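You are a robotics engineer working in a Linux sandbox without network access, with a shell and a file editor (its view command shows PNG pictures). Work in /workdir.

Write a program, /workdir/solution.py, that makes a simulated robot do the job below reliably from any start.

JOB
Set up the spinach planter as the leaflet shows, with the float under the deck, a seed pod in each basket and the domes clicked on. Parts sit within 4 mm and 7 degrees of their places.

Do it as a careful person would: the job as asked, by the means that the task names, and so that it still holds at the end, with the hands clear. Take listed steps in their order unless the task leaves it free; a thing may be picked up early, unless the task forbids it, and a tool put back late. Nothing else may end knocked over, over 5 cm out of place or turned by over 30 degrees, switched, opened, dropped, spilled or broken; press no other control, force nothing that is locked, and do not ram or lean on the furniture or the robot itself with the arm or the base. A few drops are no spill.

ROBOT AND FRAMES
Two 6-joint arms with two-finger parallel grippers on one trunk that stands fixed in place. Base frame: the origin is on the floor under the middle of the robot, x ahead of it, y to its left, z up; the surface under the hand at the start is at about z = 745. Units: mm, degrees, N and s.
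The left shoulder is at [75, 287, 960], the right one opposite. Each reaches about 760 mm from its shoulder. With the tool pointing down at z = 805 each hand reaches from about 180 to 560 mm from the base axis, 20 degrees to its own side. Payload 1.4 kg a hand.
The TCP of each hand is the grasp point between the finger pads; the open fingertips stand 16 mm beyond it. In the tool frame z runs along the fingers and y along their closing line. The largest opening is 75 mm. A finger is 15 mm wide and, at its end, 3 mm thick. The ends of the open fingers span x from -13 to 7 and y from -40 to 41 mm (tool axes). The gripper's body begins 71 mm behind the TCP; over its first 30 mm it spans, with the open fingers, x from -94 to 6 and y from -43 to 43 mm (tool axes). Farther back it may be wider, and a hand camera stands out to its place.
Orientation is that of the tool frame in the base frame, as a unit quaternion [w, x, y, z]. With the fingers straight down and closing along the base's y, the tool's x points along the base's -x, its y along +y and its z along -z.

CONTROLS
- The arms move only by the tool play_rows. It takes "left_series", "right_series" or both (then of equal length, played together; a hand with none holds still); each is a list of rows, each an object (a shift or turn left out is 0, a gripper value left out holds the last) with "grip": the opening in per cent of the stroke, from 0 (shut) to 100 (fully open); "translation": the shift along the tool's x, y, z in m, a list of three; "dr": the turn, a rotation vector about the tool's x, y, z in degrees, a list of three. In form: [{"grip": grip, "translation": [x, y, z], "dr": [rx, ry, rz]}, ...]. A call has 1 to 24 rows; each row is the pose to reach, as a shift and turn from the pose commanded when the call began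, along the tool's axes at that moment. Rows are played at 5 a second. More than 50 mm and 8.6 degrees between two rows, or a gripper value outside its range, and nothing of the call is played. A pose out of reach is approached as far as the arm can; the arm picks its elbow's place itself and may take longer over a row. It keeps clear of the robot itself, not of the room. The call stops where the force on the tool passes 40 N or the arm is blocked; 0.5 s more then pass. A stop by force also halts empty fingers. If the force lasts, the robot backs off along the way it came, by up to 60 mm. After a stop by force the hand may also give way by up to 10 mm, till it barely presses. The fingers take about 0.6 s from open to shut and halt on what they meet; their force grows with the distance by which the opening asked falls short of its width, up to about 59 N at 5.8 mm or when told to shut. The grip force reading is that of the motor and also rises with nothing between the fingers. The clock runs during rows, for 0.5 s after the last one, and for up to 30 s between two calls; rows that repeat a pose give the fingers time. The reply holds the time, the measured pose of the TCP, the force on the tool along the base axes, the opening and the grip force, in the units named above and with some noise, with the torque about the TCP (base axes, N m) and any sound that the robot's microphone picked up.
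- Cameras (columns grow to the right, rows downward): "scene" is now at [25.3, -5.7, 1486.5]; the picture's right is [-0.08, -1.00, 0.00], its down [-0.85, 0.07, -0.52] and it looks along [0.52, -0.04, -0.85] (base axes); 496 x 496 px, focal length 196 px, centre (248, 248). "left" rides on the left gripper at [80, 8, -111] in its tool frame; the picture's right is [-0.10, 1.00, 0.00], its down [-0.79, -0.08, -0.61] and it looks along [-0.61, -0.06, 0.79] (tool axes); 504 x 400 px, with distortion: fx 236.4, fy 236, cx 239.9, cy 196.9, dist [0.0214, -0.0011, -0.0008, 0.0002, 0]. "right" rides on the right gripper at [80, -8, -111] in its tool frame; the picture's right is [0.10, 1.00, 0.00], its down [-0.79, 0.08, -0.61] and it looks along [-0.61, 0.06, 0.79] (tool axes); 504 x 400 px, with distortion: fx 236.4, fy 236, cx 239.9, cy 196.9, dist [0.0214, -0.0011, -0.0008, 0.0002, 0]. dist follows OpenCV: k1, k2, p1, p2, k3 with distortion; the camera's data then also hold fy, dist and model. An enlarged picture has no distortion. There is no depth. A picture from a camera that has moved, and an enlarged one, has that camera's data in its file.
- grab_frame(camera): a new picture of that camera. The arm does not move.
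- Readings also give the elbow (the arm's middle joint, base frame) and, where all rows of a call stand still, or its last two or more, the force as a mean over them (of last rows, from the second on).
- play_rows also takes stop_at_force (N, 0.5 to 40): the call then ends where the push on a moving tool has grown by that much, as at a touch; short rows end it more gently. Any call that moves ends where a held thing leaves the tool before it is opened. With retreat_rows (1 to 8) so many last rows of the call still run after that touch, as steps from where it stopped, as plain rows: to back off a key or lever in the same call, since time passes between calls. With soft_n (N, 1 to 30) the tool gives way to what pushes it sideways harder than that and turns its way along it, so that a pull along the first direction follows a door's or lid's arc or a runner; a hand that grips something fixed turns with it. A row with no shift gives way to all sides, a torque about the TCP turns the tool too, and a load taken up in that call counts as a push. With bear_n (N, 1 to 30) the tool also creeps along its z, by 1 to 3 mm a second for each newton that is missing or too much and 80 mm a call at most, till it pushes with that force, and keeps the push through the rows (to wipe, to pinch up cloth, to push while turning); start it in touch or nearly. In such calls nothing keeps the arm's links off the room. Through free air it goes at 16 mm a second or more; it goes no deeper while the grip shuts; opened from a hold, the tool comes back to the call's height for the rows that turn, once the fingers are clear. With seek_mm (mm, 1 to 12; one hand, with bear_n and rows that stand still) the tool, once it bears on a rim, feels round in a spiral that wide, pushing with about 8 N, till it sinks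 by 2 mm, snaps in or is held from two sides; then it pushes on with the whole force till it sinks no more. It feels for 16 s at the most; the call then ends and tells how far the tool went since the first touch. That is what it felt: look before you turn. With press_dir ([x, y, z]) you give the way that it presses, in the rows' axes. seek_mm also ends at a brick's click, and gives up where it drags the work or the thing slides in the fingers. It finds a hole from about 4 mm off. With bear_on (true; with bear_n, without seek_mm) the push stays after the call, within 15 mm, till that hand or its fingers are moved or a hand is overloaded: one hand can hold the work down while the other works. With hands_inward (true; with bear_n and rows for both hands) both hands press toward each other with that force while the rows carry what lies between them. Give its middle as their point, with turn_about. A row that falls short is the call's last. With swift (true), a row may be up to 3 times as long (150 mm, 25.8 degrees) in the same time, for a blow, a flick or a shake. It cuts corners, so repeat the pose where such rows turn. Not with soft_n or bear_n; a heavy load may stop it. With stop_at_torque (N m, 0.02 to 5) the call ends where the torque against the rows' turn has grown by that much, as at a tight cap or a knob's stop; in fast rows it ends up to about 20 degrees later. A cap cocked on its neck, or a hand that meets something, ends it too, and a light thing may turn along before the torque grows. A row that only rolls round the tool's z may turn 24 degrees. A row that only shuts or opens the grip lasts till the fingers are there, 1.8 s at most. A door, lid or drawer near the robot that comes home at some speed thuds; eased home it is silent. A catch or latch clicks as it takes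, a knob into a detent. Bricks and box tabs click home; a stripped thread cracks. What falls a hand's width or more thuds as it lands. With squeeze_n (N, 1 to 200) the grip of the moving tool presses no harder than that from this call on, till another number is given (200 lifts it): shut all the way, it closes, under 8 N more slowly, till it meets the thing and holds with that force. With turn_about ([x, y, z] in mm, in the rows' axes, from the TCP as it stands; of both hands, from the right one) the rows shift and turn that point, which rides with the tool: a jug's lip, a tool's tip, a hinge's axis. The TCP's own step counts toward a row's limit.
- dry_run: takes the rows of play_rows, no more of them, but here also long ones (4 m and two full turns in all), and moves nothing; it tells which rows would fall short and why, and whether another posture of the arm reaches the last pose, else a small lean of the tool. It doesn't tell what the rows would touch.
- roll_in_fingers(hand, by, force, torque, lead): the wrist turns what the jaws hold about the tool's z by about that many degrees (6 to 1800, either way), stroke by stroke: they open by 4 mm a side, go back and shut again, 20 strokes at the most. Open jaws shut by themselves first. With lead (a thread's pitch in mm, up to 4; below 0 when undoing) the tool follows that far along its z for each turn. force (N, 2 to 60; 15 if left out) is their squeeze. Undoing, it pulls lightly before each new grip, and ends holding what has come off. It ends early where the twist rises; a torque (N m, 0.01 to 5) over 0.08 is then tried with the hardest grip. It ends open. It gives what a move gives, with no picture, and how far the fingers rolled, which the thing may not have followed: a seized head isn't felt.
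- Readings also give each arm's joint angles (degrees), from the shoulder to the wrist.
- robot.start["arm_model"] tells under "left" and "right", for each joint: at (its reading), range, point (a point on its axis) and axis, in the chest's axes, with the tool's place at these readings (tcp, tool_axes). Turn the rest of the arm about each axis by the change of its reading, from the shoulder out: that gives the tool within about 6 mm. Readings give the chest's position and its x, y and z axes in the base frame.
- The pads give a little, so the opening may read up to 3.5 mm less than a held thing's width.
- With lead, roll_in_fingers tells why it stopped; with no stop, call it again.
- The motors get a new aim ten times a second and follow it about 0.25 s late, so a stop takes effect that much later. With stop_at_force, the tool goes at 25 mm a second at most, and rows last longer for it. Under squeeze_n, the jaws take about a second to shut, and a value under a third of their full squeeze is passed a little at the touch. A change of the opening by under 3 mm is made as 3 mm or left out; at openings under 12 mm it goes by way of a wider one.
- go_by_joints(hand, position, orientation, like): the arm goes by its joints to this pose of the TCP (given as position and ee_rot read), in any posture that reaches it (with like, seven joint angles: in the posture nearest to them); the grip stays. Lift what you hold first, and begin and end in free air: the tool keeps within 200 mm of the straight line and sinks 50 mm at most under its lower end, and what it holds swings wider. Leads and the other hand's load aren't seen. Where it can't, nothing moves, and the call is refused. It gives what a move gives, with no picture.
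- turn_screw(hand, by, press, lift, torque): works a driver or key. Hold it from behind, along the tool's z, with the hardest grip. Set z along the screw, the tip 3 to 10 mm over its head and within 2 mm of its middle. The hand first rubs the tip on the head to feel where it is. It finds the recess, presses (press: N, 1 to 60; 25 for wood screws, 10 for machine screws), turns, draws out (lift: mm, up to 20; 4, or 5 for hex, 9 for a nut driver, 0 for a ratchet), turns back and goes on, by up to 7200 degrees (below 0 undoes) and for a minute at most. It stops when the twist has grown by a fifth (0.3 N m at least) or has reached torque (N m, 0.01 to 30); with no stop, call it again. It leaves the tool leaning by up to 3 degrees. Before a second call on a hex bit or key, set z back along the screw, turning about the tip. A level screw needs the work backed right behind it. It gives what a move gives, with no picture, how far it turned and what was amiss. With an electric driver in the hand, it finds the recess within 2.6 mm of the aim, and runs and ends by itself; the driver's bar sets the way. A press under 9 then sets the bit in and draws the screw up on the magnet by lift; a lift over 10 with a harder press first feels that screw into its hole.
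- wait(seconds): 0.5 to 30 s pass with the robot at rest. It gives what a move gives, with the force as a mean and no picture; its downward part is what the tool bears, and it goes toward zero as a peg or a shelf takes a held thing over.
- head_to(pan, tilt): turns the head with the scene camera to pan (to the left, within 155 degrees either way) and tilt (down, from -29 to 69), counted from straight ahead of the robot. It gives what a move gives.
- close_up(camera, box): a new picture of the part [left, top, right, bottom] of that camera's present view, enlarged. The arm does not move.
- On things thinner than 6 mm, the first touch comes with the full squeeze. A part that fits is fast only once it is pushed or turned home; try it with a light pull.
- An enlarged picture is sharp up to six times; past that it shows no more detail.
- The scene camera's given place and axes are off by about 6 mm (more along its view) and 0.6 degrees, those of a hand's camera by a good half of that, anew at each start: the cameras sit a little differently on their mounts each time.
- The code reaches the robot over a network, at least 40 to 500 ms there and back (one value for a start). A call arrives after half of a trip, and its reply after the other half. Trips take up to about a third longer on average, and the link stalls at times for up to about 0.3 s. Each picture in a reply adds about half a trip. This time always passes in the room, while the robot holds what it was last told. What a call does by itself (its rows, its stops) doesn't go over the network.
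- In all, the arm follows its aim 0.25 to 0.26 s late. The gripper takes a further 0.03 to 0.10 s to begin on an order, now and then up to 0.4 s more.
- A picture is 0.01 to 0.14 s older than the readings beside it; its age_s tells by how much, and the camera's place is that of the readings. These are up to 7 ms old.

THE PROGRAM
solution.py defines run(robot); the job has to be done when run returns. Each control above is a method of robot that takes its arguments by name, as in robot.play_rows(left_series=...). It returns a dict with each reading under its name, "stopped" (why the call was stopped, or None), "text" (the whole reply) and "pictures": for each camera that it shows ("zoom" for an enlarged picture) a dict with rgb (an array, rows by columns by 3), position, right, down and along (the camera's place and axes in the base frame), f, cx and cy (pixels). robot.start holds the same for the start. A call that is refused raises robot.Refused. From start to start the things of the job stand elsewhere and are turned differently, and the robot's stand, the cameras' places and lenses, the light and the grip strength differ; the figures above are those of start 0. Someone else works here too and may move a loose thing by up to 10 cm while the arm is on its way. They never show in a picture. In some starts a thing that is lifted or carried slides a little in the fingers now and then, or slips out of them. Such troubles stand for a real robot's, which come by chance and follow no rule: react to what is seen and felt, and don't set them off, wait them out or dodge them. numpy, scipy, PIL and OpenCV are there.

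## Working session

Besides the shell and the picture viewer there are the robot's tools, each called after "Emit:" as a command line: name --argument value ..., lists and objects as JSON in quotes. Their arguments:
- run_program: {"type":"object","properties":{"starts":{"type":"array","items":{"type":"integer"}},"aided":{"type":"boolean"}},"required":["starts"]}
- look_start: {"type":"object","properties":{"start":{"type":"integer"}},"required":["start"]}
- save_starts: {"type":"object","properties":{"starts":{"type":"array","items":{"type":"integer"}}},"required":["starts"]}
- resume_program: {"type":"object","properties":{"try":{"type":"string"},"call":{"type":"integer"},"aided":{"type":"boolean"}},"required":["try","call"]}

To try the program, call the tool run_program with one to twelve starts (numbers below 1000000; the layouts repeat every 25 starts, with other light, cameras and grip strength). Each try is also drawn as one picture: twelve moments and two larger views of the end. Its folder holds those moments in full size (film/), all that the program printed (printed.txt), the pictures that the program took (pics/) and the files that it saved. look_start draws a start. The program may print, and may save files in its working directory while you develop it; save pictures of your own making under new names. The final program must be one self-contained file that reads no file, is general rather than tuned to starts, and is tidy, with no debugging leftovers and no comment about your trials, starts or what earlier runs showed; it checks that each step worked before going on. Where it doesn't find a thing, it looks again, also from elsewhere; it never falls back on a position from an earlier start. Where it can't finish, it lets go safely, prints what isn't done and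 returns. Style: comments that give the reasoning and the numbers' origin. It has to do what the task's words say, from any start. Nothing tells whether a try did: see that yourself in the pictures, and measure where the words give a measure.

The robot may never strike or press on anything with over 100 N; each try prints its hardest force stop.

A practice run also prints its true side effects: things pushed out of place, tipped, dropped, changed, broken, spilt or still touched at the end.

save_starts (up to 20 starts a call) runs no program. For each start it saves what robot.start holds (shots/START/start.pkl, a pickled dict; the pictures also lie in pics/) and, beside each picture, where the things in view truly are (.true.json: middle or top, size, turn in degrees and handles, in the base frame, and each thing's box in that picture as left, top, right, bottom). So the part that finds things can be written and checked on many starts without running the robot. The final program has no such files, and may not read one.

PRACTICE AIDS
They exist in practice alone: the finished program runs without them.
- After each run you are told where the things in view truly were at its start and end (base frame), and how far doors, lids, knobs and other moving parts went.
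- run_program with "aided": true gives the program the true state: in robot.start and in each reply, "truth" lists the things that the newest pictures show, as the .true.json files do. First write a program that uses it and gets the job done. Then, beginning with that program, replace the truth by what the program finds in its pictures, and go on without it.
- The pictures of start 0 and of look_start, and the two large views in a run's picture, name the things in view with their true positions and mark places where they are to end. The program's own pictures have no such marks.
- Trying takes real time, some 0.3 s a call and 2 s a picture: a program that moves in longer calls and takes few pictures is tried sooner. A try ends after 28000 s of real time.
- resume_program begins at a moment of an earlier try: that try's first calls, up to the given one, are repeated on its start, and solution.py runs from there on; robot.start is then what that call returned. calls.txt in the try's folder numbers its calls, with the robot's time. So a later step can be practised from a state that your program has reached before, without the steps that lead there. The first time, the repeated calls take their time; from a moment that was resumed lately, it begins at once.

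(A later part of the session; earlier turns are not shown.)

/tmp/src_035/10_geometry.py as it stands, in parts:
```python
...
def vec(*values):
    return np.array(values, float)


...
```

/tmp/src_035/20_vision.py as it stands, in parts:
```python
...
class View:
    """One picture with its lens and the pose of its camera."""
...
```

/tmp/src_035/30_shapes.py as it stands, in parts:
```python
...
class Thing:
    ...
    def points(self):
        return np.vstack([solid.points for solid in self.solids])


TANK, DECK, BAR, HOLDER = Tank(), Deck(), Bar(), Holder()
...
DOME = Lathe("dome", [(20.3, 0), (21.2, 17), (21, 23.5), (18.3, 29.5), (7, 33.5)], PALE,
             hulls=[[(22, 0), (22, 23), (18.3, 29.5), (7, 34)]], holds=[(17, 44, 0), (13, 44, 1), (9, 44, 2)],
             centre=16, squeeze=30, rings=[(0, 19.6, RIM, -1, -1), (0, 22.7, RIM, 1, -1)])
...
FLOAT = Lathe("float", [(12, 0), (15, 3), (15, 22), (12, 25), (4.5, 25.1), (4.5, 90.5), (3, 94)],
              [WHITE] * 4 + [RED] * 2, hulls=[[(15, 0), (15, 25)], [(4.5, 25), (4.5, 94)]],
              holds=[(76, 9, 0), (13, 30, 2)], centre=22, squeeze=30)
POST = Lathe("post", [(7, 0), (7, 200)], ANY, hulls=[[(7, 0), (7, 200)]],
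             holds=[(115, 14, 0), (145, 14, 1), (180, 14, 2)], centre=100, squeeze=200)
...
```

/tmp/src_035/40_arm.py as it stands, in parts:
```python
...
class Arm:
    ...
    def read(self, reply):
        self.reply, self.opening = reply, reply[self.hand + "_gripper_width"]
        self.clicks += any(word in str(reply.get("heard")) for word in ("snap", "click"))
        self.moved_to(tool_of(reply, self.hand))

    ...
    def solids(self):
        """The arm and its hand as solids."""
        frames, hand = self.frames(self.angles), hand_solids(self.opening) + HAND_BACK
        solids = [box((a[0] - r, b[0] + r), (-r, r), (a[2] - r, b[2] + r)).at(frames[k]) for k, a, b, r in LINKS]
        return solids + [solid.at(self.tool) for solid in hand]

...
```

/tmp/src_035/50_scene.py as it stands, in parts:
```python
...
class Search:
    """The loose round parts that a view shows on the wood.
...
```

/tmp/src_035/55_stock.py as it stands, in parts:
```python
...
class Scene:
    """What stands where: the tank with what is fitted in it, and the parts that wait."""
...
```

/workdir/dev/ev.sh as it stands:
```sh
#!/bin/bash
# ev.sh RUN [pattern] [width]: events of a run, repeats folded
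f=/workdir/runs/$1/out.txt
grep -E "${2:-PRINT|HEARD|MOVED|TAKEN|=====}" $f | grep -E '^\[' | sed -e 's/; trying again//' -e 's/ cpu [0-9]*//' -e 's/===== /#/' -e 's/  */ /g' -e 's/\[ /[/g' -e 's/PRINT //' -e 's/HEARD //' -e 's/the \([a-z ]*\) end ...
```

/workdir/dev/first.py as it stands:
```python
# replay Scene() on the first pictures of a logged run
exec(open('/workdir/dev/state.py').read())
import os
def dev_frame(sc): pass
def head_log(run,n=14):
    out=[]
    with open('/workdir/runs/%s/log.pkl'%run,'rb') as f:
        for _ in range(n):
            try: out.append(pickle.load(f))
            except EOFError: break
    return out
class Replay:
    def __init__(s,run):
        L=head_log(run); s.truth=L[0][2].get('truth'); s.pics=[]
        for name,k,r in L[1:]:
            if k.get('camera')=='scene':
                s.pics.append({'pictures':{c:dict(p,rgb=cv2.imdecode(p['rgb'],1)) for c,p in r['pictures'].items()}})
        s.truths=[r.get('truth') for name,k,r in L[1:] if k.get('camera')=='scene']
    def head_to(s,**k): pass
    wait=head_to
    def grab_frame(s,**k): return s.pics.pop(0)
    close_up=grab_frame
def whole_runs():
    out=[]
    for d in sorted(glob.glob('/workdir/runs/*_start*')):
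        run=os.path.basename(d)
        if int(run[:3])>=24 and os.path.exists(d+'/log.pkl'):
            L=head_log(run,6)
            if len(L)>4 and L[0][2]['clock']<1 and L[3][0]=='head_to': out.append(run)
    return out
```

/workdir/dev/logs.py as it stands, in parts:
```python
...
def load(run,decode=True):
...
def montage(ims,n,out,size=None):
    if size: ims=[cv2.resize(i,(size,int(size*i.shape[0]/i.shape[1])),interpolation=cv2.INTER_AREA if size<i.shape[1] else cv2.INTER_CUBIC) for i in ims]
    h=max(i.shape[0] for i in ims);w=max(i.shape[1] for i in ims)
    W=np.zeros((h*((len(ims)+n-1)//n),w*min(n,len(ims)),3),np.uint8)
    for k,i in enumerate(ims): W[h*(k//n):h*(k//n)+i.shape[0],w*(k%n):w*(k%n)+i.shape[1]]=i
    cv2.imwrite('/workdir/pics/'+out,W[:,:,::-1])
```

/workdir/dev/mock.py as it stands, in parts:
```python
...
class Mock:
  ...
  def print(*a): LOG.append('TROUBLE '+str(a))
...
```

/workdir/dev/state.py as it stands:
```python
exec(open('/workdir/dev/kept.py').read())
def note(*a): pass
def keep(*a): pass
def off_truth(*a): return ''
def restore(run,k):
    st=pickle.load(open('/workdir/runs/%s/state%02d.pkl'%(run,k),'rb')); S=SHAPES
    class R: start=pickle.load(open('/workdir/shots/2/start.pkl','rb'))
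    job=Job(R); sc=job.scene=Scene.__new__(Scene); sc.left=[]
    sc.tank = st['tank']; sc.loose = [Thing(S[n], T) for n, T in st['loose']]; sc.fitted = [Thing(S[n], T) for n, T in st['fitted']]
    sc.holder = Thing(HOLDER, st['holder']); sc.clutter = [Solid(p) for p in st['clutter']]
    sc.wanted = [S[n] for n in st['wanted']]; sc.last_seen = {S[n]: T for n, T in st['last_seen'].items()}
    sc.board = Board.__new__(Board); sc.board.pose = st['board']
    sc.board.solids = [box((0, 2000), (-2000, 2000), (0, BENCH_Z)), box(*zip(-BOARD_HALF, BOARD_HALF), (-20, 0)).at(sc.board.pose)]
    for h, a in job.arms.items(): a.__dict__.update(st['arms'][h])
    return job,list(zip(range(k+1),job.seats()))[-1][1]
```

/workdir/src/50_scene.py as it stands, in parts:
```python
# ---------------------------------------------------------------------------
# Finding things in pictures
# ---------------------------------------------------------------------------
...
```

Emit:
run_program --starts '[78,82,83,84,85,86,87,88,89,90,91,92]' --aided true

```text
start 78: the program ran to its end; ended at 1594 s after 770 calls; force stops 0; side effects: none; picture: runs/035_start78/film.png
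truly, at the start (base frame, mm): water float middle [413.0, -335.0, 792.0], turned 29.0 degrees; planter deck middle [516.0, 70.0, 775.0], turned -90.0 degrees; net basket middle [432.0, 389.0, 784.0], turned 165.0 degrees; spinach seed pod middle [331.0, 359.0, 776.0], turned -87.0 degrees; net basket middle [558.0, 479.0, 772.0], turned -66.0 degrees; spinach seed pod middle [544.0, 362.0, 788.0], turned -52.0 degrees; net basket middle [645.0, 301.0, 784.0], turned -177.0 degrees; spinach seed pod middle [374.0, 367.0, 788.0], turned 67.0 degrees; net basket middle [374.0, 468.0, 772.0], turned -124.0 degrees; lamp post middle [616.0, -178.0, 857.0], turned -90.0 degrees; lamp post middle [616.0, -252.0, 857.0], turned -90.0 degrees; grow light bar middle [611.0, 70.0, 776.0], turned -90.0 degrees; grow dome middle [543.0, -203.0, 774.0], turned 116.0 degrees; grow dome middle [427.0, -260.0, 774.0], turned -36.0 degrees; grow dome middle [471.0, -175.0, 774.0], turned -90.0 degrees; grow dome middle [579.0, -381.0, 762.0], turned 13.0 degrees
truly, at the end (base frame, mm): water float middle [416.0, -45.0, 808.0], turned 14.0 degrees; planter deck middle [417.0, 71.0, 827.0], turned -90.0 degrees; net basket middle [417.0, 67.0, 822.0], turned 135.0 degrees; spinach seed pod middle [416.0, 66.0, 830.0], turned -88.0 degrees; net basket middle [416.0, 121.0, 822.0], turned -141.0 degrees; spinach seed pod middle [416.0, 122.0, 830.0], turned -142.0 degrees; net basket middle [417.0, 178.0, 822.0], turned 108.0 degrees; spinach seed pod middle [416.0, 9.0, 830.0], turned 97.0 degrees; net basket middle [416.0, 9.0, 822.0], turned -138.0 degrees; spinach seed pod middle [417.0, 178.0, 830.0], turned 141.0 degrees; lamp post middle [416.0, -94.0, 877.0], turned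 -60.0 degrees; lamp post middle [416.0, 234.0, 877.0], turned -88.0 degrees; grow light bar middle [416.0, 70.0, 972.0], turned -90.0 degrees; grow dome middle [417.0, 67.0, 861.0], turned 174.0 degrees; grow dome middle [417.0, 178.0, 861.0], turned -20.0 degrees; grow dome middle [416.0, 121.0, 861.0], turned -105.0 degrees
right arm: the part slipped out of the fingers; trying again
the dome is not where it was seen; trying again
the dome is not where it was seen; trying again
the dome is not where it was seen; trying again
the dome is not where it was seen; trying again
the dome is not seen where the fingers should have it; trying again
The planter is set up.

start 82: the program ran to its end; ended at 1358 s after 768 calls; force stops 0; side effects: none; picture: runs/035_start82/film.png
truly, at the start (base frame, mm): water float middle [362.0, -261.0, 804.0], turned 83.0 degrees; planter deck middle [516.0, 70.0, 775.0], turned -90.0 degrees; net basket middle [359.0, 486.0, 772.0], turned -99.0 degrees; spinach seed pod middle [531.0, 329.0, 788.0], turned -138.0 degrees; net basket middle [348.0, 383.0, 784.0], turned -90.0 degrees; spinach seed pod middle [515.0, 387.0, 788.0], turned -99.0 degrees; net basket middle [674.0, 461.0, 772.0], turned 19.0 degrees; spinach seed pod middle [658.0, 393.0, 788.0], turned -13.0 degrees; net basket middle [459.0, 408.0, 784.0], turned -106.0 degrees; spinach seed pod middle [548.0, 442.0, 788.0], turned -147.0 degrees; grow light bar middle [611.0, 70.0, 776.0], turned -90.0 degrees; grow dome middle [432.0, -382.0, 762.0], turned -83.0 degrees; grow dome middle [348.0, -330.0, 768.0], turned -77.0 degrees; grow dome middle [480.0, -224.0, 774.0], turned 166.0 degrees; grow dome middle [529.0, -330.0, 768.0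], turned 141.0 degrees; planter tank middle [416.0, 70.0, 792.0], turned -90.0 degrees
truly, at the end (base frame, mm): water float middle [417.0, -44.0, 808.0], turned 68.0 degrees; planter deck middle [417.0, 70.0, 827.0], turned -90.0 degrees; net basket middle [417.0, 8.0, 822.0], turned -112.0 degrees; spinach seed pod middle [418.0, 8.0, 830.0], turned 163.0 degrees; net basket middle [417.0, 65.0, 822.0], turned -121.0 degrees; spinach seed pod middle [417.0, 65.0, 830.0], turned -145.0 degrees; net basket middle [417.0, 177.0, 822.0], turned -27.0 degrees; spinach seed pod middle [417.0, 177.0, 830.0], turned -91.0 degrees; net basket middle [417.0, 121.0, 822.0], turned -149.0 degrees; spinach seed pod middle [417.0, 122.0, 830.0], turned -176.0 degrees; lamp post middle [416.0, -94.0, 877.0], turned -45.0 degrees; lamp post middle [416.0, 234.0, 877.0], turned -89.0 degrees; grow light bar middle [416.0, 70.0, 972.0], turned -90.0 degrees; grow dome middle [417.0, 8.0, 861.0], turned 9.0 degrees; grow dome middle [417.0, 65.0, 861.0], turned 96.0 degrees; grow dome middle [417.0, 121.0, 861.0], turned 178.0 degrees
the basket sits askew in the fingers; trying again
the dome sits askew in the fingers; trying again
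the dome sits askew in the fingers; trying again
The planter is set up.

start 83: the program ran to its end; ended at 1389 s after 854 calls; force stops 0; side effects: none; picture: runs/035_start83/film.png
truly, at the start (base frame, mm): water float middle [538.0, -283.0, 804.0], turned -2.0 degrees; planter deck middle [516.0, -30.0, 775.0], turned -90.0 degrees; net basket middle [559.0, 293.0, 784.0], turned -162.0 degrees; spinach seed pod middle [558.0, 389.0, 757.0], turned -179.0 degrees; net basket middle [325.0, 218.0, 772.0], turned -89.0 degrees; spinach seed pod middle [410.0, 370.0, 776.0], turned 99.0 degrees; net basket middle [680.0, 235.0, 772.0], turned -158.0 degrees; spinach seed pod middle [461.0, 228.0, 788.0], turned -142.0 degrees; net basket middle [650.0, 368.0, 772.0], turned -149.0 degrees; spinach seed pod middle [329.0, 312.0, 776.0], turned 38.0 degrees; lamp post middle [616.0, -278.0, 857.0], turned -90.0 degrees; lamp post middle [616.0, -352.0, 857.0], turned -90.0 degrees; grow light bar middle [611.0, -30.0, 776.0], turned -90.0 degrees; grow dome middle [346.0, -423.0, 768.0], turned 11.0 degrees; grow dome middle [541.0, -391.0, 774.0], turned 107.0 degrees; grow dome middle [402.0, -349.0, 774.0], turned 128.0 degrees
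truly, at the end (base frame, mm): water float middle [415.0, -145.0, 808.0], turned -1.0 degrees; planter deck middle [417.0, -29.0, 827.0], turned -90.0 degrees; net basket middle [416.0, -91.0, 822.0], turned -132.0 degrees; spinach seed pod middle [417.0, 79.0, 830.0], turned 132.0 degrees; net basket middle [417.0, -33.0, 822.0], turned -87.0 degrees; spinach seed pod middle [416.0, -91.0, 830.0], turned -142.0 degrees; net basket middle [417.0, 79.0, 822.0], turned 131.0 degrees; spinach seed pod middle [415.0, 21.0, 830.0], turned -112.0 degrees; net basket middle [416.0, 21.0, 822.0], turned 92.0 degrees; spinach seed pod middle [418.0, -33.0, 830.0], turned 45.0 degrees; lamp post middle [416.0, -194.0, 877.0], turned -90.0 degrees; lamp post middle [416.0, 134.0, 877.0], turned -90.0 degrees; grow light bar middle [416.0, -30.0, 972.0], turned -90.0 degrees; grow dome middle [417.0, 79.0, 861.0], turned 179.0 degrees; grow dome middle [416.0, -91.0, 861.0], turned 154.0 degrees; grow dome middle [416.0, 21.0, 861.0], turned 156.0 degrees
the post ended -1 mm above and 8 mm beside its place; trying again
the post ended 11 mm above and 5 mm beside its place; trying again
the post ended 8 mm above and 7 mm beside its place; trying again
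the post ended 12 mm above and 5 mm beside its place; trying again
the post ended 2 mm above and 7 mm beside its place; trying again
the post ended 11 mm above and 5 mm beside its place; trying again
the post ended 2 mm above and 6 mm beside its place; trying again
the post ended 5 mm above and 6 mm beside its place; trying again
The planter is set up.

start 84: the program ran to its end; ended at 1231 s after 765 calls; force stops 0; side effects: none; picture: runs/035_start84/film.png
truly, at the start (base frame, mm): water float middle [464.0, -547.0, 756.0], turned -110.0 degrees; planter deck middle [516.0, -80.0, 775.0], turned -90.0 degrees; net basket middle [367.0, 172.0, 784.0], turned 117.0 degrees; spinach seed pod middle [399.0, 321.0, 776.0], turned -34.0 degrees; net basket middle [530.0, 258.0, 784.0], turned -39.0 degrees; spinach seed pod middle [469.0, 233.0, 788.0], turned -34.0 degrees; net basket middle [467.0, 165.0, 784.0], turned -56.0 degrees; spinach seed pod middle [618.0, 222.0, 788.0], turned -95.0 degrees; net basket middle [526.0, 335.0, 772.0], turned 33.0 degrees; spinach seed pod middle [640.0, 287.0, 788.0], turned -165.0 degrees; lamp post middle [616.0, -328.0, 857.0], turned -90.0 degrees; lamp post middle [616.0, -402.0, 857.0], turned -90.0 degrees; grow light bar middle [611.0, -80.0, 776.0], turned -90.0 degrees; grow dome middle [541.0, -368.0, 774.0], turned -163.0 degrees; grow dome middle [364.0, -363.0, 774.0], turned 113.0 degrees; grow dome middle [459.0, -357.0, 774.0], turned -2.0 degrees
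truly, at the end (base frame, mm): water float middle [416.0, -195.0, 808.0], turned -49.0 degrees; planter deck middle [415.0, -79.0, 827.0], turned -90.0 degrees; net basket middle [416.0, -140.0, 822.0], turned 121.0 degrees; spinach seed pod middle [416.0, -141.0, 830.0], turned -62.0 degrees; net basket middle [415.0, 29.0, 822.0], turned 120.0 degrees; spinach seed pod middle [414.0, -83.0, 830.0], turned -94.0 degrees; net basket middle [415.0, -28.0, 822.0], turned -26.0 degrees; spinach seed pod middle [414.0, -28.0, 830.0], turned -79.0 degrees; net basket middle [415.0, -84.0, 822.0], turned 18.0 degrees; spinach seed pod middle [414.0, 28.0, 830.0], turned 136.0 degrees; lamp post middle [416.0, -244.0, 877.0], turned -60.0 degrees; lamp post middle [416.0, 84.0, 877.0], turned -31.0 degrees; grow light bar middle [417.0, -80.0, 972.0], turned -90.0 degrees; grow dome middle [416.0, -140.0, 861.0], turned -100.0 degrees; grow dome middle [415.0, -28.0, 861.0], turned 147.0 degrees; grow dome middle [415.0, -84.0, 861.0], turned 28.0 degrees
the float sits askew in the fingers; trying again
the basket sits askew in the fingers; trying again
the basket sits askew in the fingers; trying again
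The planter is set up.

start 85: the program ran to its end; ended at 1166 s after 640 calls; force stops 0; side effects: none; picture: runs/035_start85/film.png
truly, at the start (base frame, mm): water float middle [499.0, -298.0, 804.0], turned 15.0 degrees; planter deck middle [466.0, 20.0, 775.0], turned -90.0 degrees; net basket middle [422.0, 281.0, 784.0], turned -169.0 degrees; spinach seed pod middle [614.0, 370.0, 788.0], turned -56.0 degrees; net basket middle [542.0, 431.0, 772.0], turned 109.0 degrees; spinach seed pod middle [578.0, 291.0, 788.0], turned -12.0 degrees; net basket middle [418.0, 364.0, 784.0], turned -5.0 degrees; spinach seed pod middle [636.0, 308.0, 776.0], turned 116.0 degrees; net basket middle [316.0, 335.0, 784.0], turned 138.0 degrees; spinach seed pod middle [487.0, 392.0, 788.0], turned 1.0 degrees; lamp post middle [566.0, -228.0, 857.0], turned -90.0 degrees; lamp post middle [566.0, -302.0, 857.0], turned -90.0 degrees; grow light bar middle [561.0, 20.0, 776.0], turned -90.0 degrees; grow dome middle [517.0, -385.0, 762.0], turned 38.0 degrees; grow dome middle [385.0, -387.0, 762.0], turned 177.0 degrees; grow dome middle [410.0, -260.0, 774.0], turned 75.0 degrees
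truly, at the end (base frame, mm): water float middle [367.0, -95.0, 808.0], turned 15.0 degrees; planter deck middle [366.0, 19.0, 827.0], turned -90.0 degrees; net basket middle [366.0, 69.0, 822.0], turned 160.0 degrees; spinach seed pod middle [366.0, 69.0, 830.0], turned -131.0 degrees; net basket middle [366.0, 126.0, 822.0], turned 45.0 degrees; spinach seed pod middle [367.0, 14.0, 830.0], turned -73.0 degrees; net basket middle [367.0, 13.0, 822.0], turned -21.0 degrees; spinach seed pod middle [365.0, 126.0, 830.0], turned 55.0 degrees; net basket middle [366.0, -41.0, 822.0], turned 107.0 degrees; spinach seed pod middle [367.0, -41.0, 830.0], turned -16.0 degrees; lamp post middle [366.0, -144.0, 877.0], turned -59.0 degrees; lamp post middle [366.0, 184.0, 877.0], turned -30.0 degrees; grow light bar middle [366.0, 20.0, 972.0], turned -90.0 degrees; grow dome middle [366.0, 69.0, 861.0], turned -171.0 degrees; grow dome middle [366.0, 126.0, 861.0], turned -49.0 degrees; grow dome middle [367.0, 13.0, 861.0], turned 87.0 degrees
The planter is set up.

start 86: the program ran to its end; ended at 1114 s after 670 calls; force stops 0; side effects: none; picture: runs/035_start86/film.png
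truly, at the start (base frame, mm): water float middle [280.0, -606.0, 756.0], turned 174.0 degrees; planter deck middle [416.0, -130.0, 775.0], turned -90.0 degrees; net basket middle [329.0, 181.0, 784.0], turned -47.0 degrees; spinach seed pod middle [409.0, 261.0, 776.0], turned 34.0 degrees; net basket middle [543.0, 280.0, 772.0], turned 50.0 degrees; spinach seed pod middle [223.0, 142.0, 776.0], turned 53.0 degrees; net basket middle [406.0, 187.0, 784.0], turned -163.0 degrees; spinach seed pod middle [340.0, 270.0, 776.0], turned -116.0 degrees; net basket middle [284.0, 285.0, 763.0], turned 6.0 degrees; spinach seed pod middle [396.0, 92.0, 788.0], turned 20.0 degrees; lamp post middle [516.0, -378.0, 857.0], turned -90.0 degrees; lamp post middle [516.0, -452.0, 857.0], turned -90.0 degrees; grow light bar middle [511.0, -130.0, 776.0], turned -90.0 degrees; grow dome middle [453.0, -411.0, 774.0], turned 2.0 degrees; grow dome middle [301.0, -401.0, 774.0], turned -7.0 degrees; grow dome middle [362.0, -487.0, 774.0], turned 110.0 degrees
truly, at the end (base frame, mm): water float middle [316.0, -246.0, 808.0], turned -42.0 degrees; planter deck middle [317.0, -129.0, 827.0], turned -91.0 degrees; net basket middle [317.0, -191.0, 822.0], turned -43.0 degrees; spinach seed pod middle [319.0, -22.0, 830.0], turned 18.0 degrees; net basket middle [317.0, -78.0, 822.0], turned 6.0 degrees; spinach seed pod middle [315.0, -134.0, 830.0], turned 83.0 degrees; net basket middle [316.0, -134.0, 822.0], turned -178.0 degrees; spinach seed pod middle [317.0, -78.0, 830.0], turned -130.0 degrees; net basket middle [318.0, -22.0, 822.0], turned -135.0 degrees; spinach seed pod middle [316.0, -192.0, 830.0], turned 47.0 degrees; lamp post middle [318.0, 34.0, 877.0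], turned -32.0 degrees; lamp post middle [316.0, -294.0, 877.0], turned -90.0 degrees; grow light bar middle [318.0, -129.0, 972.0], turned -90.0 degrees; grow dome middle [316.0, -134.0, 861.0], turned 49.0 degrees; grow dome middle [318.0, -22.0, 861.0], turned 23.0 degrees; grow dome middle [317.0, -78.0, 861.0], turned -67.0 degrees
the float ended 12 mm above and 5 mm beside its place; trying again
The planter is set up.

start 87: the program ran to its end; ended at 1189 s after 644 calls; force stops 0; side effects: none; picture: runs/035_start87/film.png
truly, at the start (base frame, mm): water float middle [335.0, -386.0, 804.0], turned 51.0 degrees; planter deck middle [416.0, -80.0, 775.0], turned -90.0 degrees; net basket middle [458.0, 326.0, 772.0], turned 113.0 degrees; spinach seed pod middle [361.0, 330.0, 776.0], turned 69.0 degrees; net basket middle [250.0, 276.0, 784.0], turned 120.0 degrees; spinach seed pod middle [457.0, 178.0, 788.0], turned -98.0 degrees; net basket middle [280.0, 166.0, 784.0], turned 78.0 degrees; spinach seed pod middle [599.0, 166.0, 757.0], turned 93.0 degrees; net basket middle [361.0, 216.0, 784.0], turned -164.0 degrees; spinach seed pod middle [604.0, 318.0, 757.0], turned 87.0 degrees; lamp post middle [516.0, -328.0, 857.0], turned -90.0 degrees; lamp post middle [516.0, -402.0, 857.0], turned -90.0 degrees; grow light bar middle [511.0, -80.0, 776.0], turned -90.0 degrees; grow dome middle [299.0, -478.0, 769.0], turned 61.0 degrees; grow dome middle [400.0, -440.0, 774.0], turned -117.0 degrees; grow dome middle [262.0, -392.0, 774.0], turned -123.0 degrees
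truly, at the end (base frame, mm): water float middle [315.0, -195.0, 808.0], turned 81.0 degrees; planter deck middle [316.0, -79.0, 827.0], turned -90.0 degrees; net basket middle [316.0, -140.0, 822.0], turned 88.0 degrees; spinach seed pod middle [316.0, -139.0, 830.0], turned 55.0 degrees; net basket middle [316.0, -84.0, 822.0], turned 91.0 degrees; spinach seed pod middle [316.0, -85.0, 830.0], turned -100.0 degrees; net basket middle [317.0, 28.0, 822.0], turned 48.0 degrees; spinach seed pod middle [318.0, 29.0, 830.0], turned 49.0 degrees; net basket middle [316.0, -28.0, 822.0], turned 163.0 degrees; spinach seed pod middle [317.0, -28.0, 830.0], turned -10.0 degrees; lamp post middle [316.0, 84.0, 877.0], turned 104.0 degrees; lamp post middle [315.0, -244.0, 877.0], turned -60.0 degrees; grow light bar middle [315.0, -80.0, 972.0], turned -90.0 degrees; grow dome middle [316.0, -140.0, 861.0], turned 104.0 degrees; grow dome middle [316.0, -28.0, 861.0], turned 32.0 degrees; grow dome middle [317.0, 28.0, 861.0], turned 59.0 degrees
The planter is set up.

start 88: the program ran to its end; ended at 1113 s after 655 calls; force stops 0; side effects: none; picture: runs/035_start88/film.png
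truly, at the start (base frame, mm): water float middle [526.0, -292.0, 804.0], turned -179.0 degrees; planter deck middle [466.0, 20.0, 775.0], turned -90.0 degrees; net basket middle [329.0, 435.0, 772.0], turned 32.0 degrees; spinach seed pod middle [516.0, 423.0, 776.0], turned 7.0 degrees; net basket middle [301.0, 363.0, 784.0], turned 72.0 degrees; spinach seed pod middle [654.0, 346.0, 757.0], turned -91.0 degrees; net basket middle [437.0, 280.0, 784.0], turned -127.0 degrees; spinach seed pod middle [578.0, 434.0, 776.0], turned -149.0 degrees; net basket middle [440.0, 377.0, 784.0], turned -111.0 degrees; spinach seed pod middle [542.0, 359.0, 788.0], turned -6.0 degrees; lamp post middle [566.0, -228.0, 857.0], turned -90.0 degrees; lamp post middle [566.0, -302.0, 857.0], turned -90.0 degrees; grow light bar middle [561.0, 20.0, 776.0], turned -90.0 degrees; grow dome middle [384.0, -231.0, 774.0], turned 3.0 degrees; grow dome middle [526.0, -403.0, 762.0], turned -170.0 degrees; grow dome middle [310.0, -389.0, 762.0], turned -100.0 degrees
truly, at the end (base frame, mm): water float middle [366.0, -96.0, 808.0], turned -135.0 degrees; planter deck middle [366.0, 21.0, 827.0], turned -90.0 degrees; net basket middle [366.0, -39.0, 822.0], turned 3.0 degrees; spinach seed pod middle [365.0, -39.0, 830.0], turned -22.0 degrees; net basket middle [365.0, 17.0, 822.0], turned 41.0 degrees; spinach seed pod middle [365.0, 130.0, 830.0], turned 105.0 degrees; net basket middle [365.0, 129.0, 822.0], turned 75.0 degrees; spinach seed pod middle [366.0, 72.0, 830.0], turned 134.0 degrees; net basket middle [366.0, 73.0, 822.0], turned -142.0 degrees; spinach seed pod middle [364.0, 16.0, 830.0], turned -50.0 degrees; lamp post middle [366.0, -144.0, 877.0],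 turned -61.0 degrees; lamp post middle [366.0, 184.0, 877.0], turned -31.0 degrees; grow light bar middle [366.0, 19.0, 972.0], turned -90.0 degrees; grow dome middle [366.0, -39.0, 861.0], turned 34.0 degrees; grow dome middle [365.0, 17.0, 861.0], turned -123.0 degrees; grow dome middle [366.0, 73.0, 861.0], turned 48.0 degrees
the basket is no longer under the hand; trying again
The planter is set up.

start 89: the program ran to its end; ended at 1179 s after 612 calls; force stops 0; side effects: none; picture: runs/035_start89/film.png
truly, at the start (base frame, mm): water float middle [362.0, -224.0, 804.0], turned 98.0 degrees; planter deck middle [516.0, 20.0, 775.0], turned -90.0 degrees; net basket middle [653.0, 420.0, 772.0], turned -160.0 degrees; spinach seed pod middle [380.0, 265.0, 788.0], turned 89.0 degrees; net basket middle [489.0, 343.0, 784.0], turned 93.0 degrees; spinach seed pod middle [570.0, 393.0, 788.0], turned 133.0 degrees; net basket middle [332.0, 400.0, 772.0], turned -123.0 degrees; spinach seed pod middle [523.0, 435.0, 776.0], turned 6.0 degrees; net basket middle [682.0, 281.0, 772.0], turned -57.0 degrees; spinach seed pod middle [536.0, 290.0, 788.0], turned -21.0 degrees; lamp post middle [616.0, -302.0, 857.0], turned -90.0 degrees; grow light bar middle [611.0, 20.0, 776.0], turned -90.0 degrees; grow dome middle [460.0, -351.0, 774.0], turned -161.0 degrees; grow dome middle [540.0, -302.0, 774.0], turned 52.0 degrees; grow dome middle [471.0, -225.0, 774.0], turned -90.0 degrees; grow dome middle [535.0, -393.0, 762.0], turned -160.0 degrees
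truly, at the end (base frame, mm): water float middle [417.0, -95.0, 808.0], turned 114.0 degrees; planter deck middle [416.0, 21.0, 827.0], turned -90.0 degrees; net basket middle [417.0, 72.0, 822.0], turned 67.0 degrees; spinach seed pod middle [416.0, 71.0, 830.0], turned 74.0 degrees; net basket middle [417.0, 16.0, 822.0], turned 78.0 degrees; spinach seed pod middle [416.0, 129.0, 830.0], turned 73.0 degrees; net basket middle [416.0, -41.0, 822.0], turned -149.0 degrees; spinach seed pod middle [416.0, -40.0, 830.0], turned -36.0 degrees; net basket middle [417.0, 129.0, 822.0], turned -163.0 degrees; spinach seed pod middle [416.0, 16.0, 830.0], turned -35.0 degrees; lamp post middle [416.0, -144.0, 877.0], turned -58.0 degrees; lamp post middle [416.0, 184.0, 877.0], turned -43.0 degrees; grow light bar middle [417.0, 20.0, 972.0], turned -90.0 degrees; grow dome middle [417.0, 129.0, 861.0], turned -144.0 degrees; grow dome middle [417.0, 16.0, 861.0], turned 68.0 degrees; grow dome middle [416.0, -41.0, 861.0], turned -58.0 degrees
The planter is set up.

start 90: the program ran to its end; ended at 978 s after 640 calls; force stops 0; side effects: none; picture: runs/035_start90/film.png
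truly, at the start (base frame, mm): water float middle [470.0, -383.0, 804.0], turned 106.0 degrees; planter deck middle [516.0, -130.0, 775.0], turned -90.0 degrees; net basket middle [358.0, 111.0, 784.0], turned 9.0 degrees; spinach seed pod middle [448.0, 101.0, 788.0], turned -13.0 degrees; net basket middle [364.0, 278.0, 762.0], turned -178.0 degrees; spinach seed pod middle [416.0, 185.0, 788.0], turned -63.0 degrees; net basket middle [540.0, 291.0, 772.0], turned -99.0 degrees; spinach seed pod middle [548.0, 236.0, 788.0], turned -2.0 degrees; net basket middle [684.0, 216.0, 772.0], turned 72.0 degrees; spinach seed pod middle [682.0, 139.0, 776.0], turned -112.0 degrees; lamp post middle [616.0, -452.0, 857.0], turned -90.0 degrees; grow light bar middle [611.0, -130.0, 776.0], turned -90.0 degrees; grow dome middle [371.0, -527.0, 769.0], turned 167.0 degrees; grow dome middle [535.0, -494.0, 774.0], turned -103.0 degrees; grow dome middle [385.0, -372.0, 774.0], turned -2.0 degrees; planter tank middle [416.0, -130.0, 792.0], turned -90.0 degrees
truly, at the end (base frame, mm): water float middle [416.0, -245.0, 808.0], turned 135.0 degrees; planter deck middle [417.0, -129.0, 827.0], turned -90.0 degrees; net basket middle [418.0, -190.0, 822.0], turned -98.0 degrees; spinach seed pod middle [418.0, -191.0, 830.0], turned 32.0 degrees; net basket middle [416.0, -78.0, 822.0], turned 30.0 degrees; spinach seed pod middle [416.0, -77.0, 830.0], turned -5.0 degrees; net basket middle [417.0, -134.0, 822.0], turned -115.0 degrees; spinach seed pod middle [418.0, -134.0, 830.0], turned 0.0 degrees; net basket middle [418.0, -21.0, 822.0], turned 15.0 degrees; spinach seed pod middle [419.0, -21.0, 830.0], turned 158.0 degrees; lamp post middle [416.0, 34.0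, 877.0], turned -45.0 degrees; lamp post middle [416.0, -294.0, 877.0], turned -60.0 degrees; grow light bar middle [417.0, -130.0, 972.0], turned -90.0 degrees; grow dome middle [417.0, -134.0, 861.0], turned -178.0 degrees; grow dome middle [418.0, -190.0, 861.0], turned 21.0 degrees; grow dome middle [416.0, -78.0, 861.0], turned -29.0 degrees
The planter is set up.

start 91: the program ran to its end; ended at 2165 s after 1214 calls; force stops 0; side effects: none; picture: runs/035_start91/film.png
truly, at the start (base frame, mm): water float middle [462.0, -288.0, 804.0], turned 110.0 degrees; planter deck middle [416.0, -30.0, 775.0], turned -90.0 degrees; net basket middle [309.0, 247.0, 784.0], turned 173.0 degrees; spinach seed pod middle [456.0, 342.0, 788.0], turned -28.0 degrees; net basket middle [338.0, 348.0, 784.0], turned 132.0 degrees; spinach seed pod middle [398.0, 226.0, 788.0], turned -97.0 degrees; net basket middle [225.0, 214.0, 772.0], turned 105.0 degrees; spinach seed pod middle [492.0, 248.0, 788.0], turned 165.0 degrees; spinach seed pod middle [521.0, 372.0, 776.0], turned 58.0 degrees; lamp post middle [516.0, -278.0, 857.0], turned -90.0 degrees; lamp post middle [516.0, -352.0, 857.0], turned -90.0 degrees; grow light bar middle [511.0, -30.0, 776.0], turned -90.0 degrees; grow dome middle [495.0, -433.0, 762.0], turned -3.0 degrees; grow dome middle [294.0, -318.0, 774.0], turned -70.0 degrees; grow dome middle [377.0, -367.0, 774.0], turned -139.0 degrees; grow dome middle [319.0, -446.0, 762.0], turned 16.0 degrees
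truly, at the end (base frame, mm): water float middle [316.0, -145.0, 808.0], turned -173.0 degrees; planter deck middle [315.0, -29.0, 827.0], turned -90.0 degrees; net basket middle [314.0, -34.0, 822.0], turned 139.0 degrees; spinach seed pod middle [315.0, -90.0, 830.0], turned -73.0 degrees; net basket middle [316.0, -89.0, 822.0], turned 109.0 degrees; spinach seed pod middle [315.0, 77.0, 830.0], turned -140.0 degrees; net basket middle [315.0, 22.0, 822.0], turned 121.0 degrees; spinach seed pod middle [316.0, 23.0, 830.0], turned 69.0 degrees; net basket middle [316.0, 77.0, 822.0], turned -35.0 degrees; spinach seed pod middle [314.0, -34.0, 830.0], turned -1.0 degrees; lamp post middle [516.0, -278.0, 857.0], turned -90.0 degrees; lamp post middle [516.0, -352.0, 857.0], turned -90.0 degrees; grow light bar middle [511.0, -30.0, 776.0], turned -90.0 degrees; grow dome middle [315.0, 22.0, 861.0], turned 14.0 degrees; grow dome middle [314.0, -34.0, 861.0], turned -82.0 degrees; grow dome middle [316.0, 77.0, 861.0], turned -107.0 degrees
 trying again
no dome is in sight; trying again
no dome is in sight; trying again
no dome is in sight; trying again
the dome is not where it was seen; trying again
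no dome is in sight; trying again
no dome is in sight; trying again
no dome is in sight; trying again
no dome is in sight; trying again
no dome is in sight; trying again
no dome is in sight; trying again
no dome is in sight; trying again
no dome is in sight; trying again
the dome is not where it was seen; trying again
no dome is in sight; trying again
Giving up: a dome is still not in its place.
Not done: dome, post, post, light bar

start 92: the program ran to its end; ended at 1142 s after 662 calls; force stops 0; side effects: none; picture: runs/035_start92/film.png
truly, at the start (base frame, mm): water float middle [539.0, -551.0, 792.0], turned 33.0 degrees; planter deck middle [466.0, -130.0, 775.0], turned -90.0 degrees; net basket middle [468.0, 286.0, 772.0], turned -63.0 degrees; spinach seed pod middle [509.0, 92.0, 788.0], turned 46.0 degrees; net basket middle [306.0, 214.0, 784.0], turned 41.0 degrees; spinach seed pod middle [529.0, 278.0, 776.0], turned -43.0 degrees; net basket middle [611.0, 248.0, 784.0], turned 75.0 degrees; spinach seed pod middle [337.0, 107.0, 788.0], turned -104.0 degrees; net basket middle [389.0, 249.0, 784.0], turned -179.0 degrees; spinach seed pod middle [541.0, 205.0, 788.0], turned -157.0 degrees; lamp post middle [566.0, -378.0, 857.0], turned -90.0 degrees; lamp post middle [566.0, -452.0, 857.0], turned -90.0 degrees; grow light bar middle [561.0, -130.0, 776.0], turned -90.0 degrees; grow dome middle [484.0, -433.0, 774.0], turned 175.0 degrees; grow dome middle [303.0, -525.0, 768.0], turned -156.0 degrees; grow dome middle [378.0, -412.0, 774.0], turned 75.0 degrees
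truly, at the end (base frame, mm): water float middle [366.0, -246.0, 808.0], turned 2.0 degrees; planter deck middle [366.0, -129.0, 827.0], turned -90.0 degrees; net basket middle [366.0, -190.0, 822.0], turned -64.0 degrees; spinach seed pod middle [365.0, -23.0, 830.0], turned 15.0 degrees; net basket middle [365.0, -78.0, 822.0], turned 23.0 degrees; spinach seed pod middle [365.0, -79.0, 830.0], turned -90.0 degrees; net basket middle [366.0, -23.0, 822.0], turned 29.0 degrees; spinach seed pod middle [365.0, -190.0, 830.0], turned -88.0 degrees; net basket middle [367.0, -133.0, 822.0], turned 166.0 degrees; spinach seed pod middle [367.0, -132.0, 830.0], turned 175.0 degrees; lamp post middle [366.0, 34.0, 877.0], turned -30.0 degrees; lamp post middle [366.0, -294.0, 877.0], turned -103.0 degrees; grow light bar middle [366.0, -130.0, 972.0], turned -90.0 degrees; grow dome middle [367.0, -133.0, 861.0], turned -160.0 degrees; grow dome middle [366.0, -190.0, 861.0], turned -84.0 degrees; grow dome middle [365.0, -78.0, 861.0], turned 103.0 degrees
The planter is set up.
```

```bash
cd /workdir; dev/ev.sh 035_start91 "PRINT|=====|MOVED|BOARD|HOLDER|HEARD|SLIDE" 110 | cut -c1-2500; echo; dev/ev.sh 035_start78 "PRINT|=====|MOVED|BOARD|HOLDER|HEARD|SLIDE" 110 | cut -c1-1500; echo;  dev/ev.sh 035_start83 "PRINT|=====|MOVED|BOARD|HOLDER|HEARD|SLIDE" 110 | cut -c1-1500; cat dev/seg.sh
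```

```text
[363] #10 dome | [411] snap | [415] #11 dome | [466] snap | [470] #12 dome | [525] snap | [529] #13 dome | [554] no dome is in sight | [925] the dome is not where it was seen | [955] no dome is in sight | [1181] the dome is not where it was seen | [1211] no dome is in sight | [1211] Giving up: a dome is still not in its place. | [1211]  | 

[346] #10 dome | [389] snap | [393] #11 dome | [436] snap | [440] #12 dome | [481] snap | [485] #13 dome | [500] None stopped in row 17 (right hand): the held thing left the tool; the commanded pose is now the measure | [500] right arm: the part slipped out of the fingers | [509] the dome is not where it was seen | [602] SLIDE dome [-351.7 141.7 -1.3] [417.0, 67.0, 861.0] 0 | [603] the dome is not seen where the fingers should have it | [647] SLIDE dome [-39.8 -39.5 1. ] [417.0, 67.0, 861.0] 0 | [648] SLIDE dome [1.9 -0.9 -17.8] [417.0, 67.0, 861.0] 0 | [657] SLIDE dome [0.2 -0.1 -11.2] [417.0, 67.0, 861.0] 0 | [659] SLIDE dome [-0.9 0.3 -8.5] [417.0, 67.0, 861.0] 0 | [672] snap | [741] #16 light bar | [770] The planter is set up. | 

[52] #0 float | [66] SLIDE float [4.4 1.4 -2.5] [355.0, -146.0, 895.0] 1 | [131] #2 basket | [145] SLIDE basket [4.3 -1.3 -1.5] [410.0, -90.0, 882.0] 1 | [191] #4 basket | [204] SLIDE basket [3.7 6.2 -3.1] [490.0, 22.0, 880.0] 2 | [223] #5 basket | [236] SLIDE basket [2.9 4.7 -4.6] [522.0, 78.0, 880.0] 1 | [254] #6 pod | [267] SLIDE pod [-2.4 5.3 1.3] [472.0, 293.0, 923.0] 29 | [373] #10 dome | [388] SLIDE dome [-1.2 -5.2 -0.5] [478.0, -199.0, 876.0] 15 | [389] SLIDE dome [5.1 0.3 -1.4] [413.0, 76.0, 922.0] 2 | [420] snap | [424] #11 dome | [440] SLIDE dome [3.9 3. -0.2] [473.0, -27.0, 901.0] 1 | [473] snap | [478] #12 dome | [494] SLIDE dome [-13.6 57.5 -5.2] [416.0, 21.0, 861.0] 0 | [495]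 SLIDE dome [1.5 -0.8 -15.1] [416.0, 21.0, 861.0] 0 | [498] SLIDE dome [-0.7 3. -14.9] [416.0, 21.0, 861.0] 0 | [499] SLIDE dome [-0.2 -4.9 1.2] [416.0, 21.0, 861.0] 0 | [503] SLIDE dome [-1.9 -0. -4.3] [416.0, 21.0, 861.0] 0 | [514] snap | [519] #13 dome | [532] SLIDE dome [-4.7 -4. -3. ] [478.0, -139.0, 903.0] 1 | [558] snap | [562] #14 post | [576] SLIDE post [2.2 4.2 -6.1] [411.0, 130.0, 971.0] 1 | [589] post +-1/8 | [609] post +11/5 | [625] post +8/7 | [643] post +12/5 | [667] post +2/7 | [692] post +11/5 | [695] SLIDE post [-1.4 -0.9 5.1] [614.0, -352.0, 920.0] 2 | [724] SLIDE post [1. 4. -3.6] [419.0, 120.0, 948.0] 2 | [740] post +2/6 | [759] post +5/6 | [783] #15 post | [797] SLIDE post [4.7 0.3 0.2] [418.0, -244.0, 949.0] 0 | [818] #16 light bar | [833] SLIDE light bar [-4.8 -17.3 
#!/bin/bash
# seg.sh RUN FROM TO [exclude] [width]
f=/workdir/runs/$1/out.txt
awk -F'[][]' -v a=$2 -v b=$3 '$2>=a && $2<=b' $f | grep -v -E "settle|fingers|hole|trace|route${4:+|$4}" | sed -e 's/  */ /g' -e 's/\[ /[/g' -e 's/-0\. /0 /g' -e 's/\. / /g' -e 's/\.\]/]/g' -e 's/ slid .*\] \([a-z ]*@\)/ \1/' | cut -c1-${5:-150}
```

```bash
cd /workdir && grep -n "survey.*dome" runs/035_start91/out.txt | cut -c1-120 | awk -F'[][]' '$2<20 || ($2>360 && $2<560)'; dev/seg.sh 035_start91 900 926 | head -20; cat > /tmp/v7.py <<'EOF'
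exec(open('/workdir/dev/state.py').read())
job,seat=restore('035_start91',13); sc=job.scene
print([ (s.points.min(0).round(),s.points.max(0).round()) for s in sc.clutter])
L=load('035_start91',False)
ims=[]
for n in range(530,556):
    if L[n][2].get('pictures'):
        p=dict(list(L[n][2]['pictures'].values())[0]); im=cv2.imdecode(p['rgb'],1)[:400,:496].copy(); cv2.putText(im,str(n),(2,14),0,0.5,(255,255,0)); ims.append(im)
print(len(ims))
montage(ims[3:4]+ims[-5:],3,'m1.png')
print([ (t['centre'],t['tilt']) for t in L[533][2]['truth'] if 'dome' in t['name']])
EOF
python3 /tmp/v7.py
```

```text
14:[10] survey 0.84 dome@[ 375. -376.  774.] t1 ERR [-1.  -1.1 -0.4] t0
445:[367] survey 0.87 dome@[ 375. -376.  774.] t1 ERR [-1.1 -1.2 -0.4] t0
[902] PRINT no dome is in sight; trying again
[906] basket 1.0 [0.1 0 0 0.4 0.8 0 ] (([0.2, -60 , 65 ]), 0, 109.0)
[906] seated dome [-0.49000000953674316, -0.7099999785423279, 0.6700000166893005] TRUE (([-1.8, -5 , 104 ]), 0, -82.0)
[923] plan right 4.4 [451.9 -439.3 761.1] tilt 0 q [-18 41 98 39 -12 -95] 64 hold [-0.5 0 20 ] 10
[925] edges dome 0.26 0.04 21 [3.6 -9.6 -0.2 0.1 -1.1 0 ] dome@[455 -449 762] t1 ERR [146.4 -405.7 -99.3] t0
[925] again []
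[925] PRINT the dome is not where it was seen; trying again
[(array([645., 146., 745.]), array([ 988.,  258., 1095.])), (array([604., 942., 745.]), array([ 897., 1117., 1095.])), (array([ 591., -316.,  745.]), array([1001.,  172., 1095.])), (array([ 588., -692.,  745.]), array([ 790., -504.,  785.])), (array([ 296., -548.,  745.]), array([ 439., -436.,  785.]))]
14
[([315.0, 22.0, 861.0], 0), ([314.0, -34.0, 861.0], 0), ([316.0, 77.0, 861.0], 0)]
```

View /workdir/pics/m1.png

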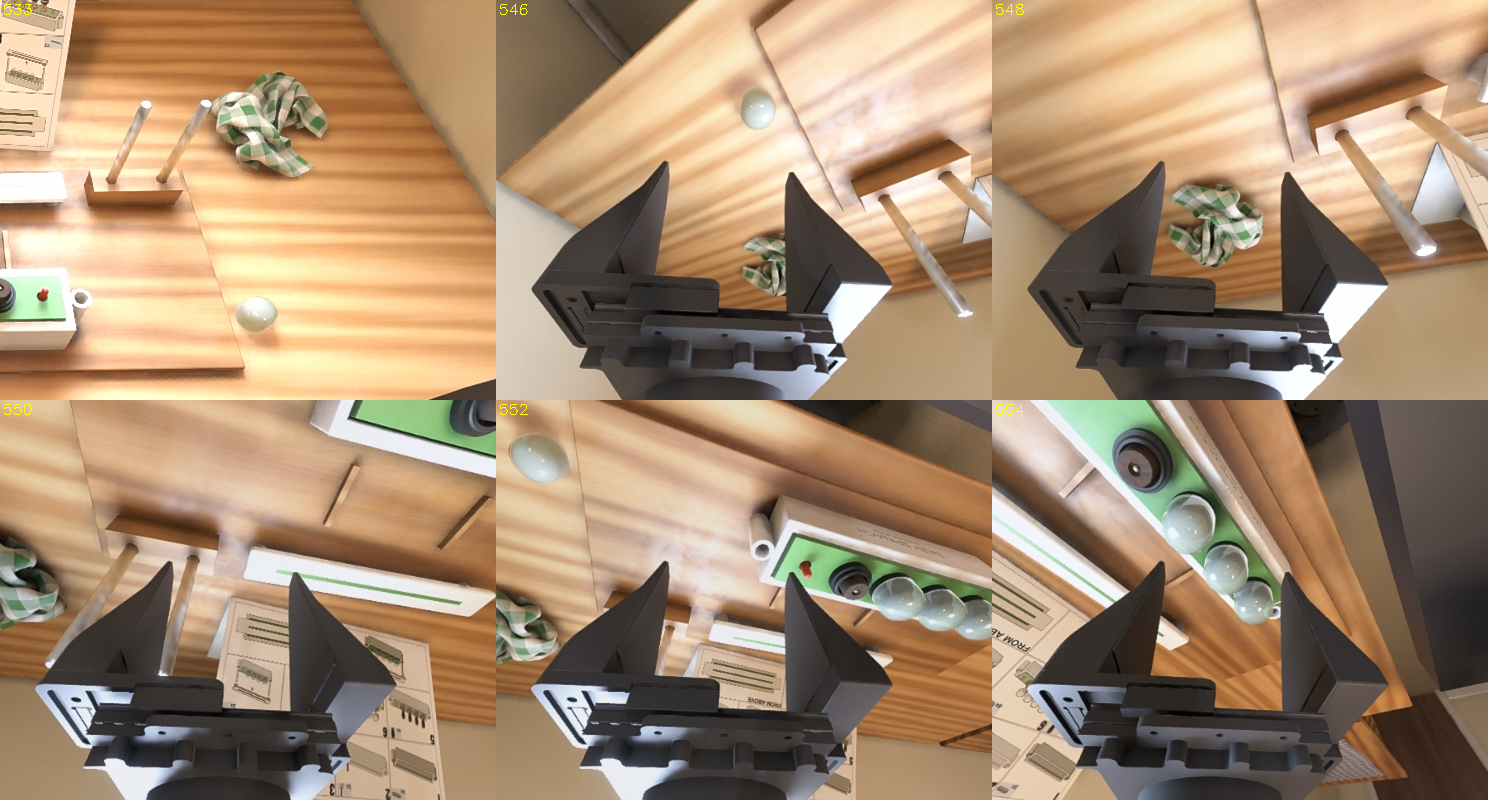

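```bash
cd /workdir && grep -n "def logs" -A6 src/20_vision.py; sed -n '/^class View/,/def project/p' src/20_vision.py; cat > /tmp/v8.py <<'EOF'
exec(open('/workdir/dev/first.py').read())
import sys
rows=[]
for run in sys.argv[1:]:
    rp=Replay(run); pics=list(rp.pics); sc=Scene(rp)
    print(run,[(t.shape.name,t.middle.round().tolist()) for t in sc.loose if t.shape in (DOME,FLOAT)]); print([ (s.points.min(0).round().tolist(),s.points.max(0).round().tolist()) for s in sc.clutter if s.points[:,0].min()<560 and s.points[:,1].max()>-700])
    v=View(pics[5]['pictures']['zoom']); v.pose=sc.head.correction@v.given
    s=Search(v,sc.board,sc.solids(without=[t for t in sc.loose if t.shape not in (DECK,BAR,POST)]))
    im=v.rgb.copy(); im[s.other]=im[s.other]*0.6+vec(0,0,100)
    cl=v.rgb.copy(); cl[v.rgb[...,0]>=248]=(255,0,0); cl[v.rgb[...,1]>=248]=(0,255,0)
    e=cv2.applyColorMap(np.uint8((s.evidence[DOME][0]+1)*127),cv2.COLORMAP_JET)[...,::-1]
    rows.append(np.hstack([x[60:400,:380] for x in (v.rgb,cl,im,e)]))
cv2.imwrite('/tmp/a.png',np.vstack(rows)[...,::-1])
EOF
python3 /tmp/v8.py 035_start91 034_start61 035_start78
```

```text
134:def logs(rgb):
135-    return np.log(rgb + 12.0)
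136-
137-
138-def strength(tones, inner, outer):
139-    """How well steps from one colour to another suit their edges' tones."""
140-    step, tones = logs(inner) - logs(outer), tones[:, None]
class View:
    """One picture with its lens and the pose of its camera."""

    def __init__(self, picture):
        self.rgb = picture["rgb"]
        self.smooth = cv2.GaussianBlur(self.rgb.astype(np.float32), (0, 0), 0.6)
        self.size = vec(self.rgb.shape[1], self.rgb.shape[0])
        self.f = vec(picture["f"], picture.get("fy", picture["f"]))
        self.centre = vec(picture["cx"], picture["cy"]) - 0.5  # to OpenCV's pixel centres
        self.dist = np.asarray(picture.get("dist", np.zeros(5)), float)
        u, _, vt = np.linalg.svd(np.column_stack([picture["right"], picture["down"], picture["along"]]))
        self.given = pose(picture["position"], u @ vt)
        self.pose = self.given.copy()
        self.blockers = []  # solids that hide what lies behind them
        self.fingers = []   # solids against which no edge is trusted, before or behind

    @property
    def eye(self):
        return self.pose[:3, 3]

    def coarse(self, point, grain):
        """The same view, shrunk if need be so that a pixel is at least `grain` mm at a point."""
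        shrink = int(4 * grain * self.scale(point)) / 4
        if shrink <= 1:
            return self
        view = copy(self)
        view.size = np.round(self.size / shrink)
        view.f, view.centre = self.f * view.size / self.size, (self.centre + 0.5) * view.size / self.size - 0.5
        view.smooth = cv2.GaussianBlur(cv2.resize(self.smooth, view.size.astype(int), interpolation=cv2.INTER_AREA), (0, 0), 0.6)
        return view

    def lens(self, points):
        """Pixels of points given in the camera's own frame."""
        p = points[..., :2] / np.maximum(points[..., 2:], 1.0)
        if self.dist.any():
            k1, k2, p1, p2, _ = self.dist
            x, y = np.clip(p[..., 0], -2, 2), np.clip(p[..., 1], -2, 2)
            r2 = x * x + y * y
            s = 1 + k1 * r2 + k2 * r2 * r2
            p = np.stack([x * s + 2 * p1 * x * y + p2 * (r2 + 2 * x * x),
                          y * s + p1 * (r2 + 2 * y * y) + 2 * p2 * x * y], -1)
        return p * self.f + self.centre

    def project(self, points):
035_start91 [('float', [462.0, -297.0, 779.0]), ('dome', [375.0, -376.0, 773.0])]
[([296.0, -548.0, 745.0], [439.0, -436.0, 785.0])]
034_start61 [('dome', [450.0, -405.0, 773.0]), ('float', [282.0, -576.0, 760.0]), ('dome', [358.0, -481.0, 773.0]), ('dome', [296.0, -396.0, 773.0]), ('dome', [538.0, -528.0, 761.0])]
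[([521.0, 877.0, 745.0], [921.0, 1101.0, 1095.0])]
035_start78 [('dome', [409.0, -262.0, 773.0]), ('float', [396.0, -338.0, 767.0]), ('dome', [527.0, -206.0, 773.0]), ('dome', [453.0, -177.0, 773.0]), ('dome', [563.0, -388.0, 762.0])]
[]
```

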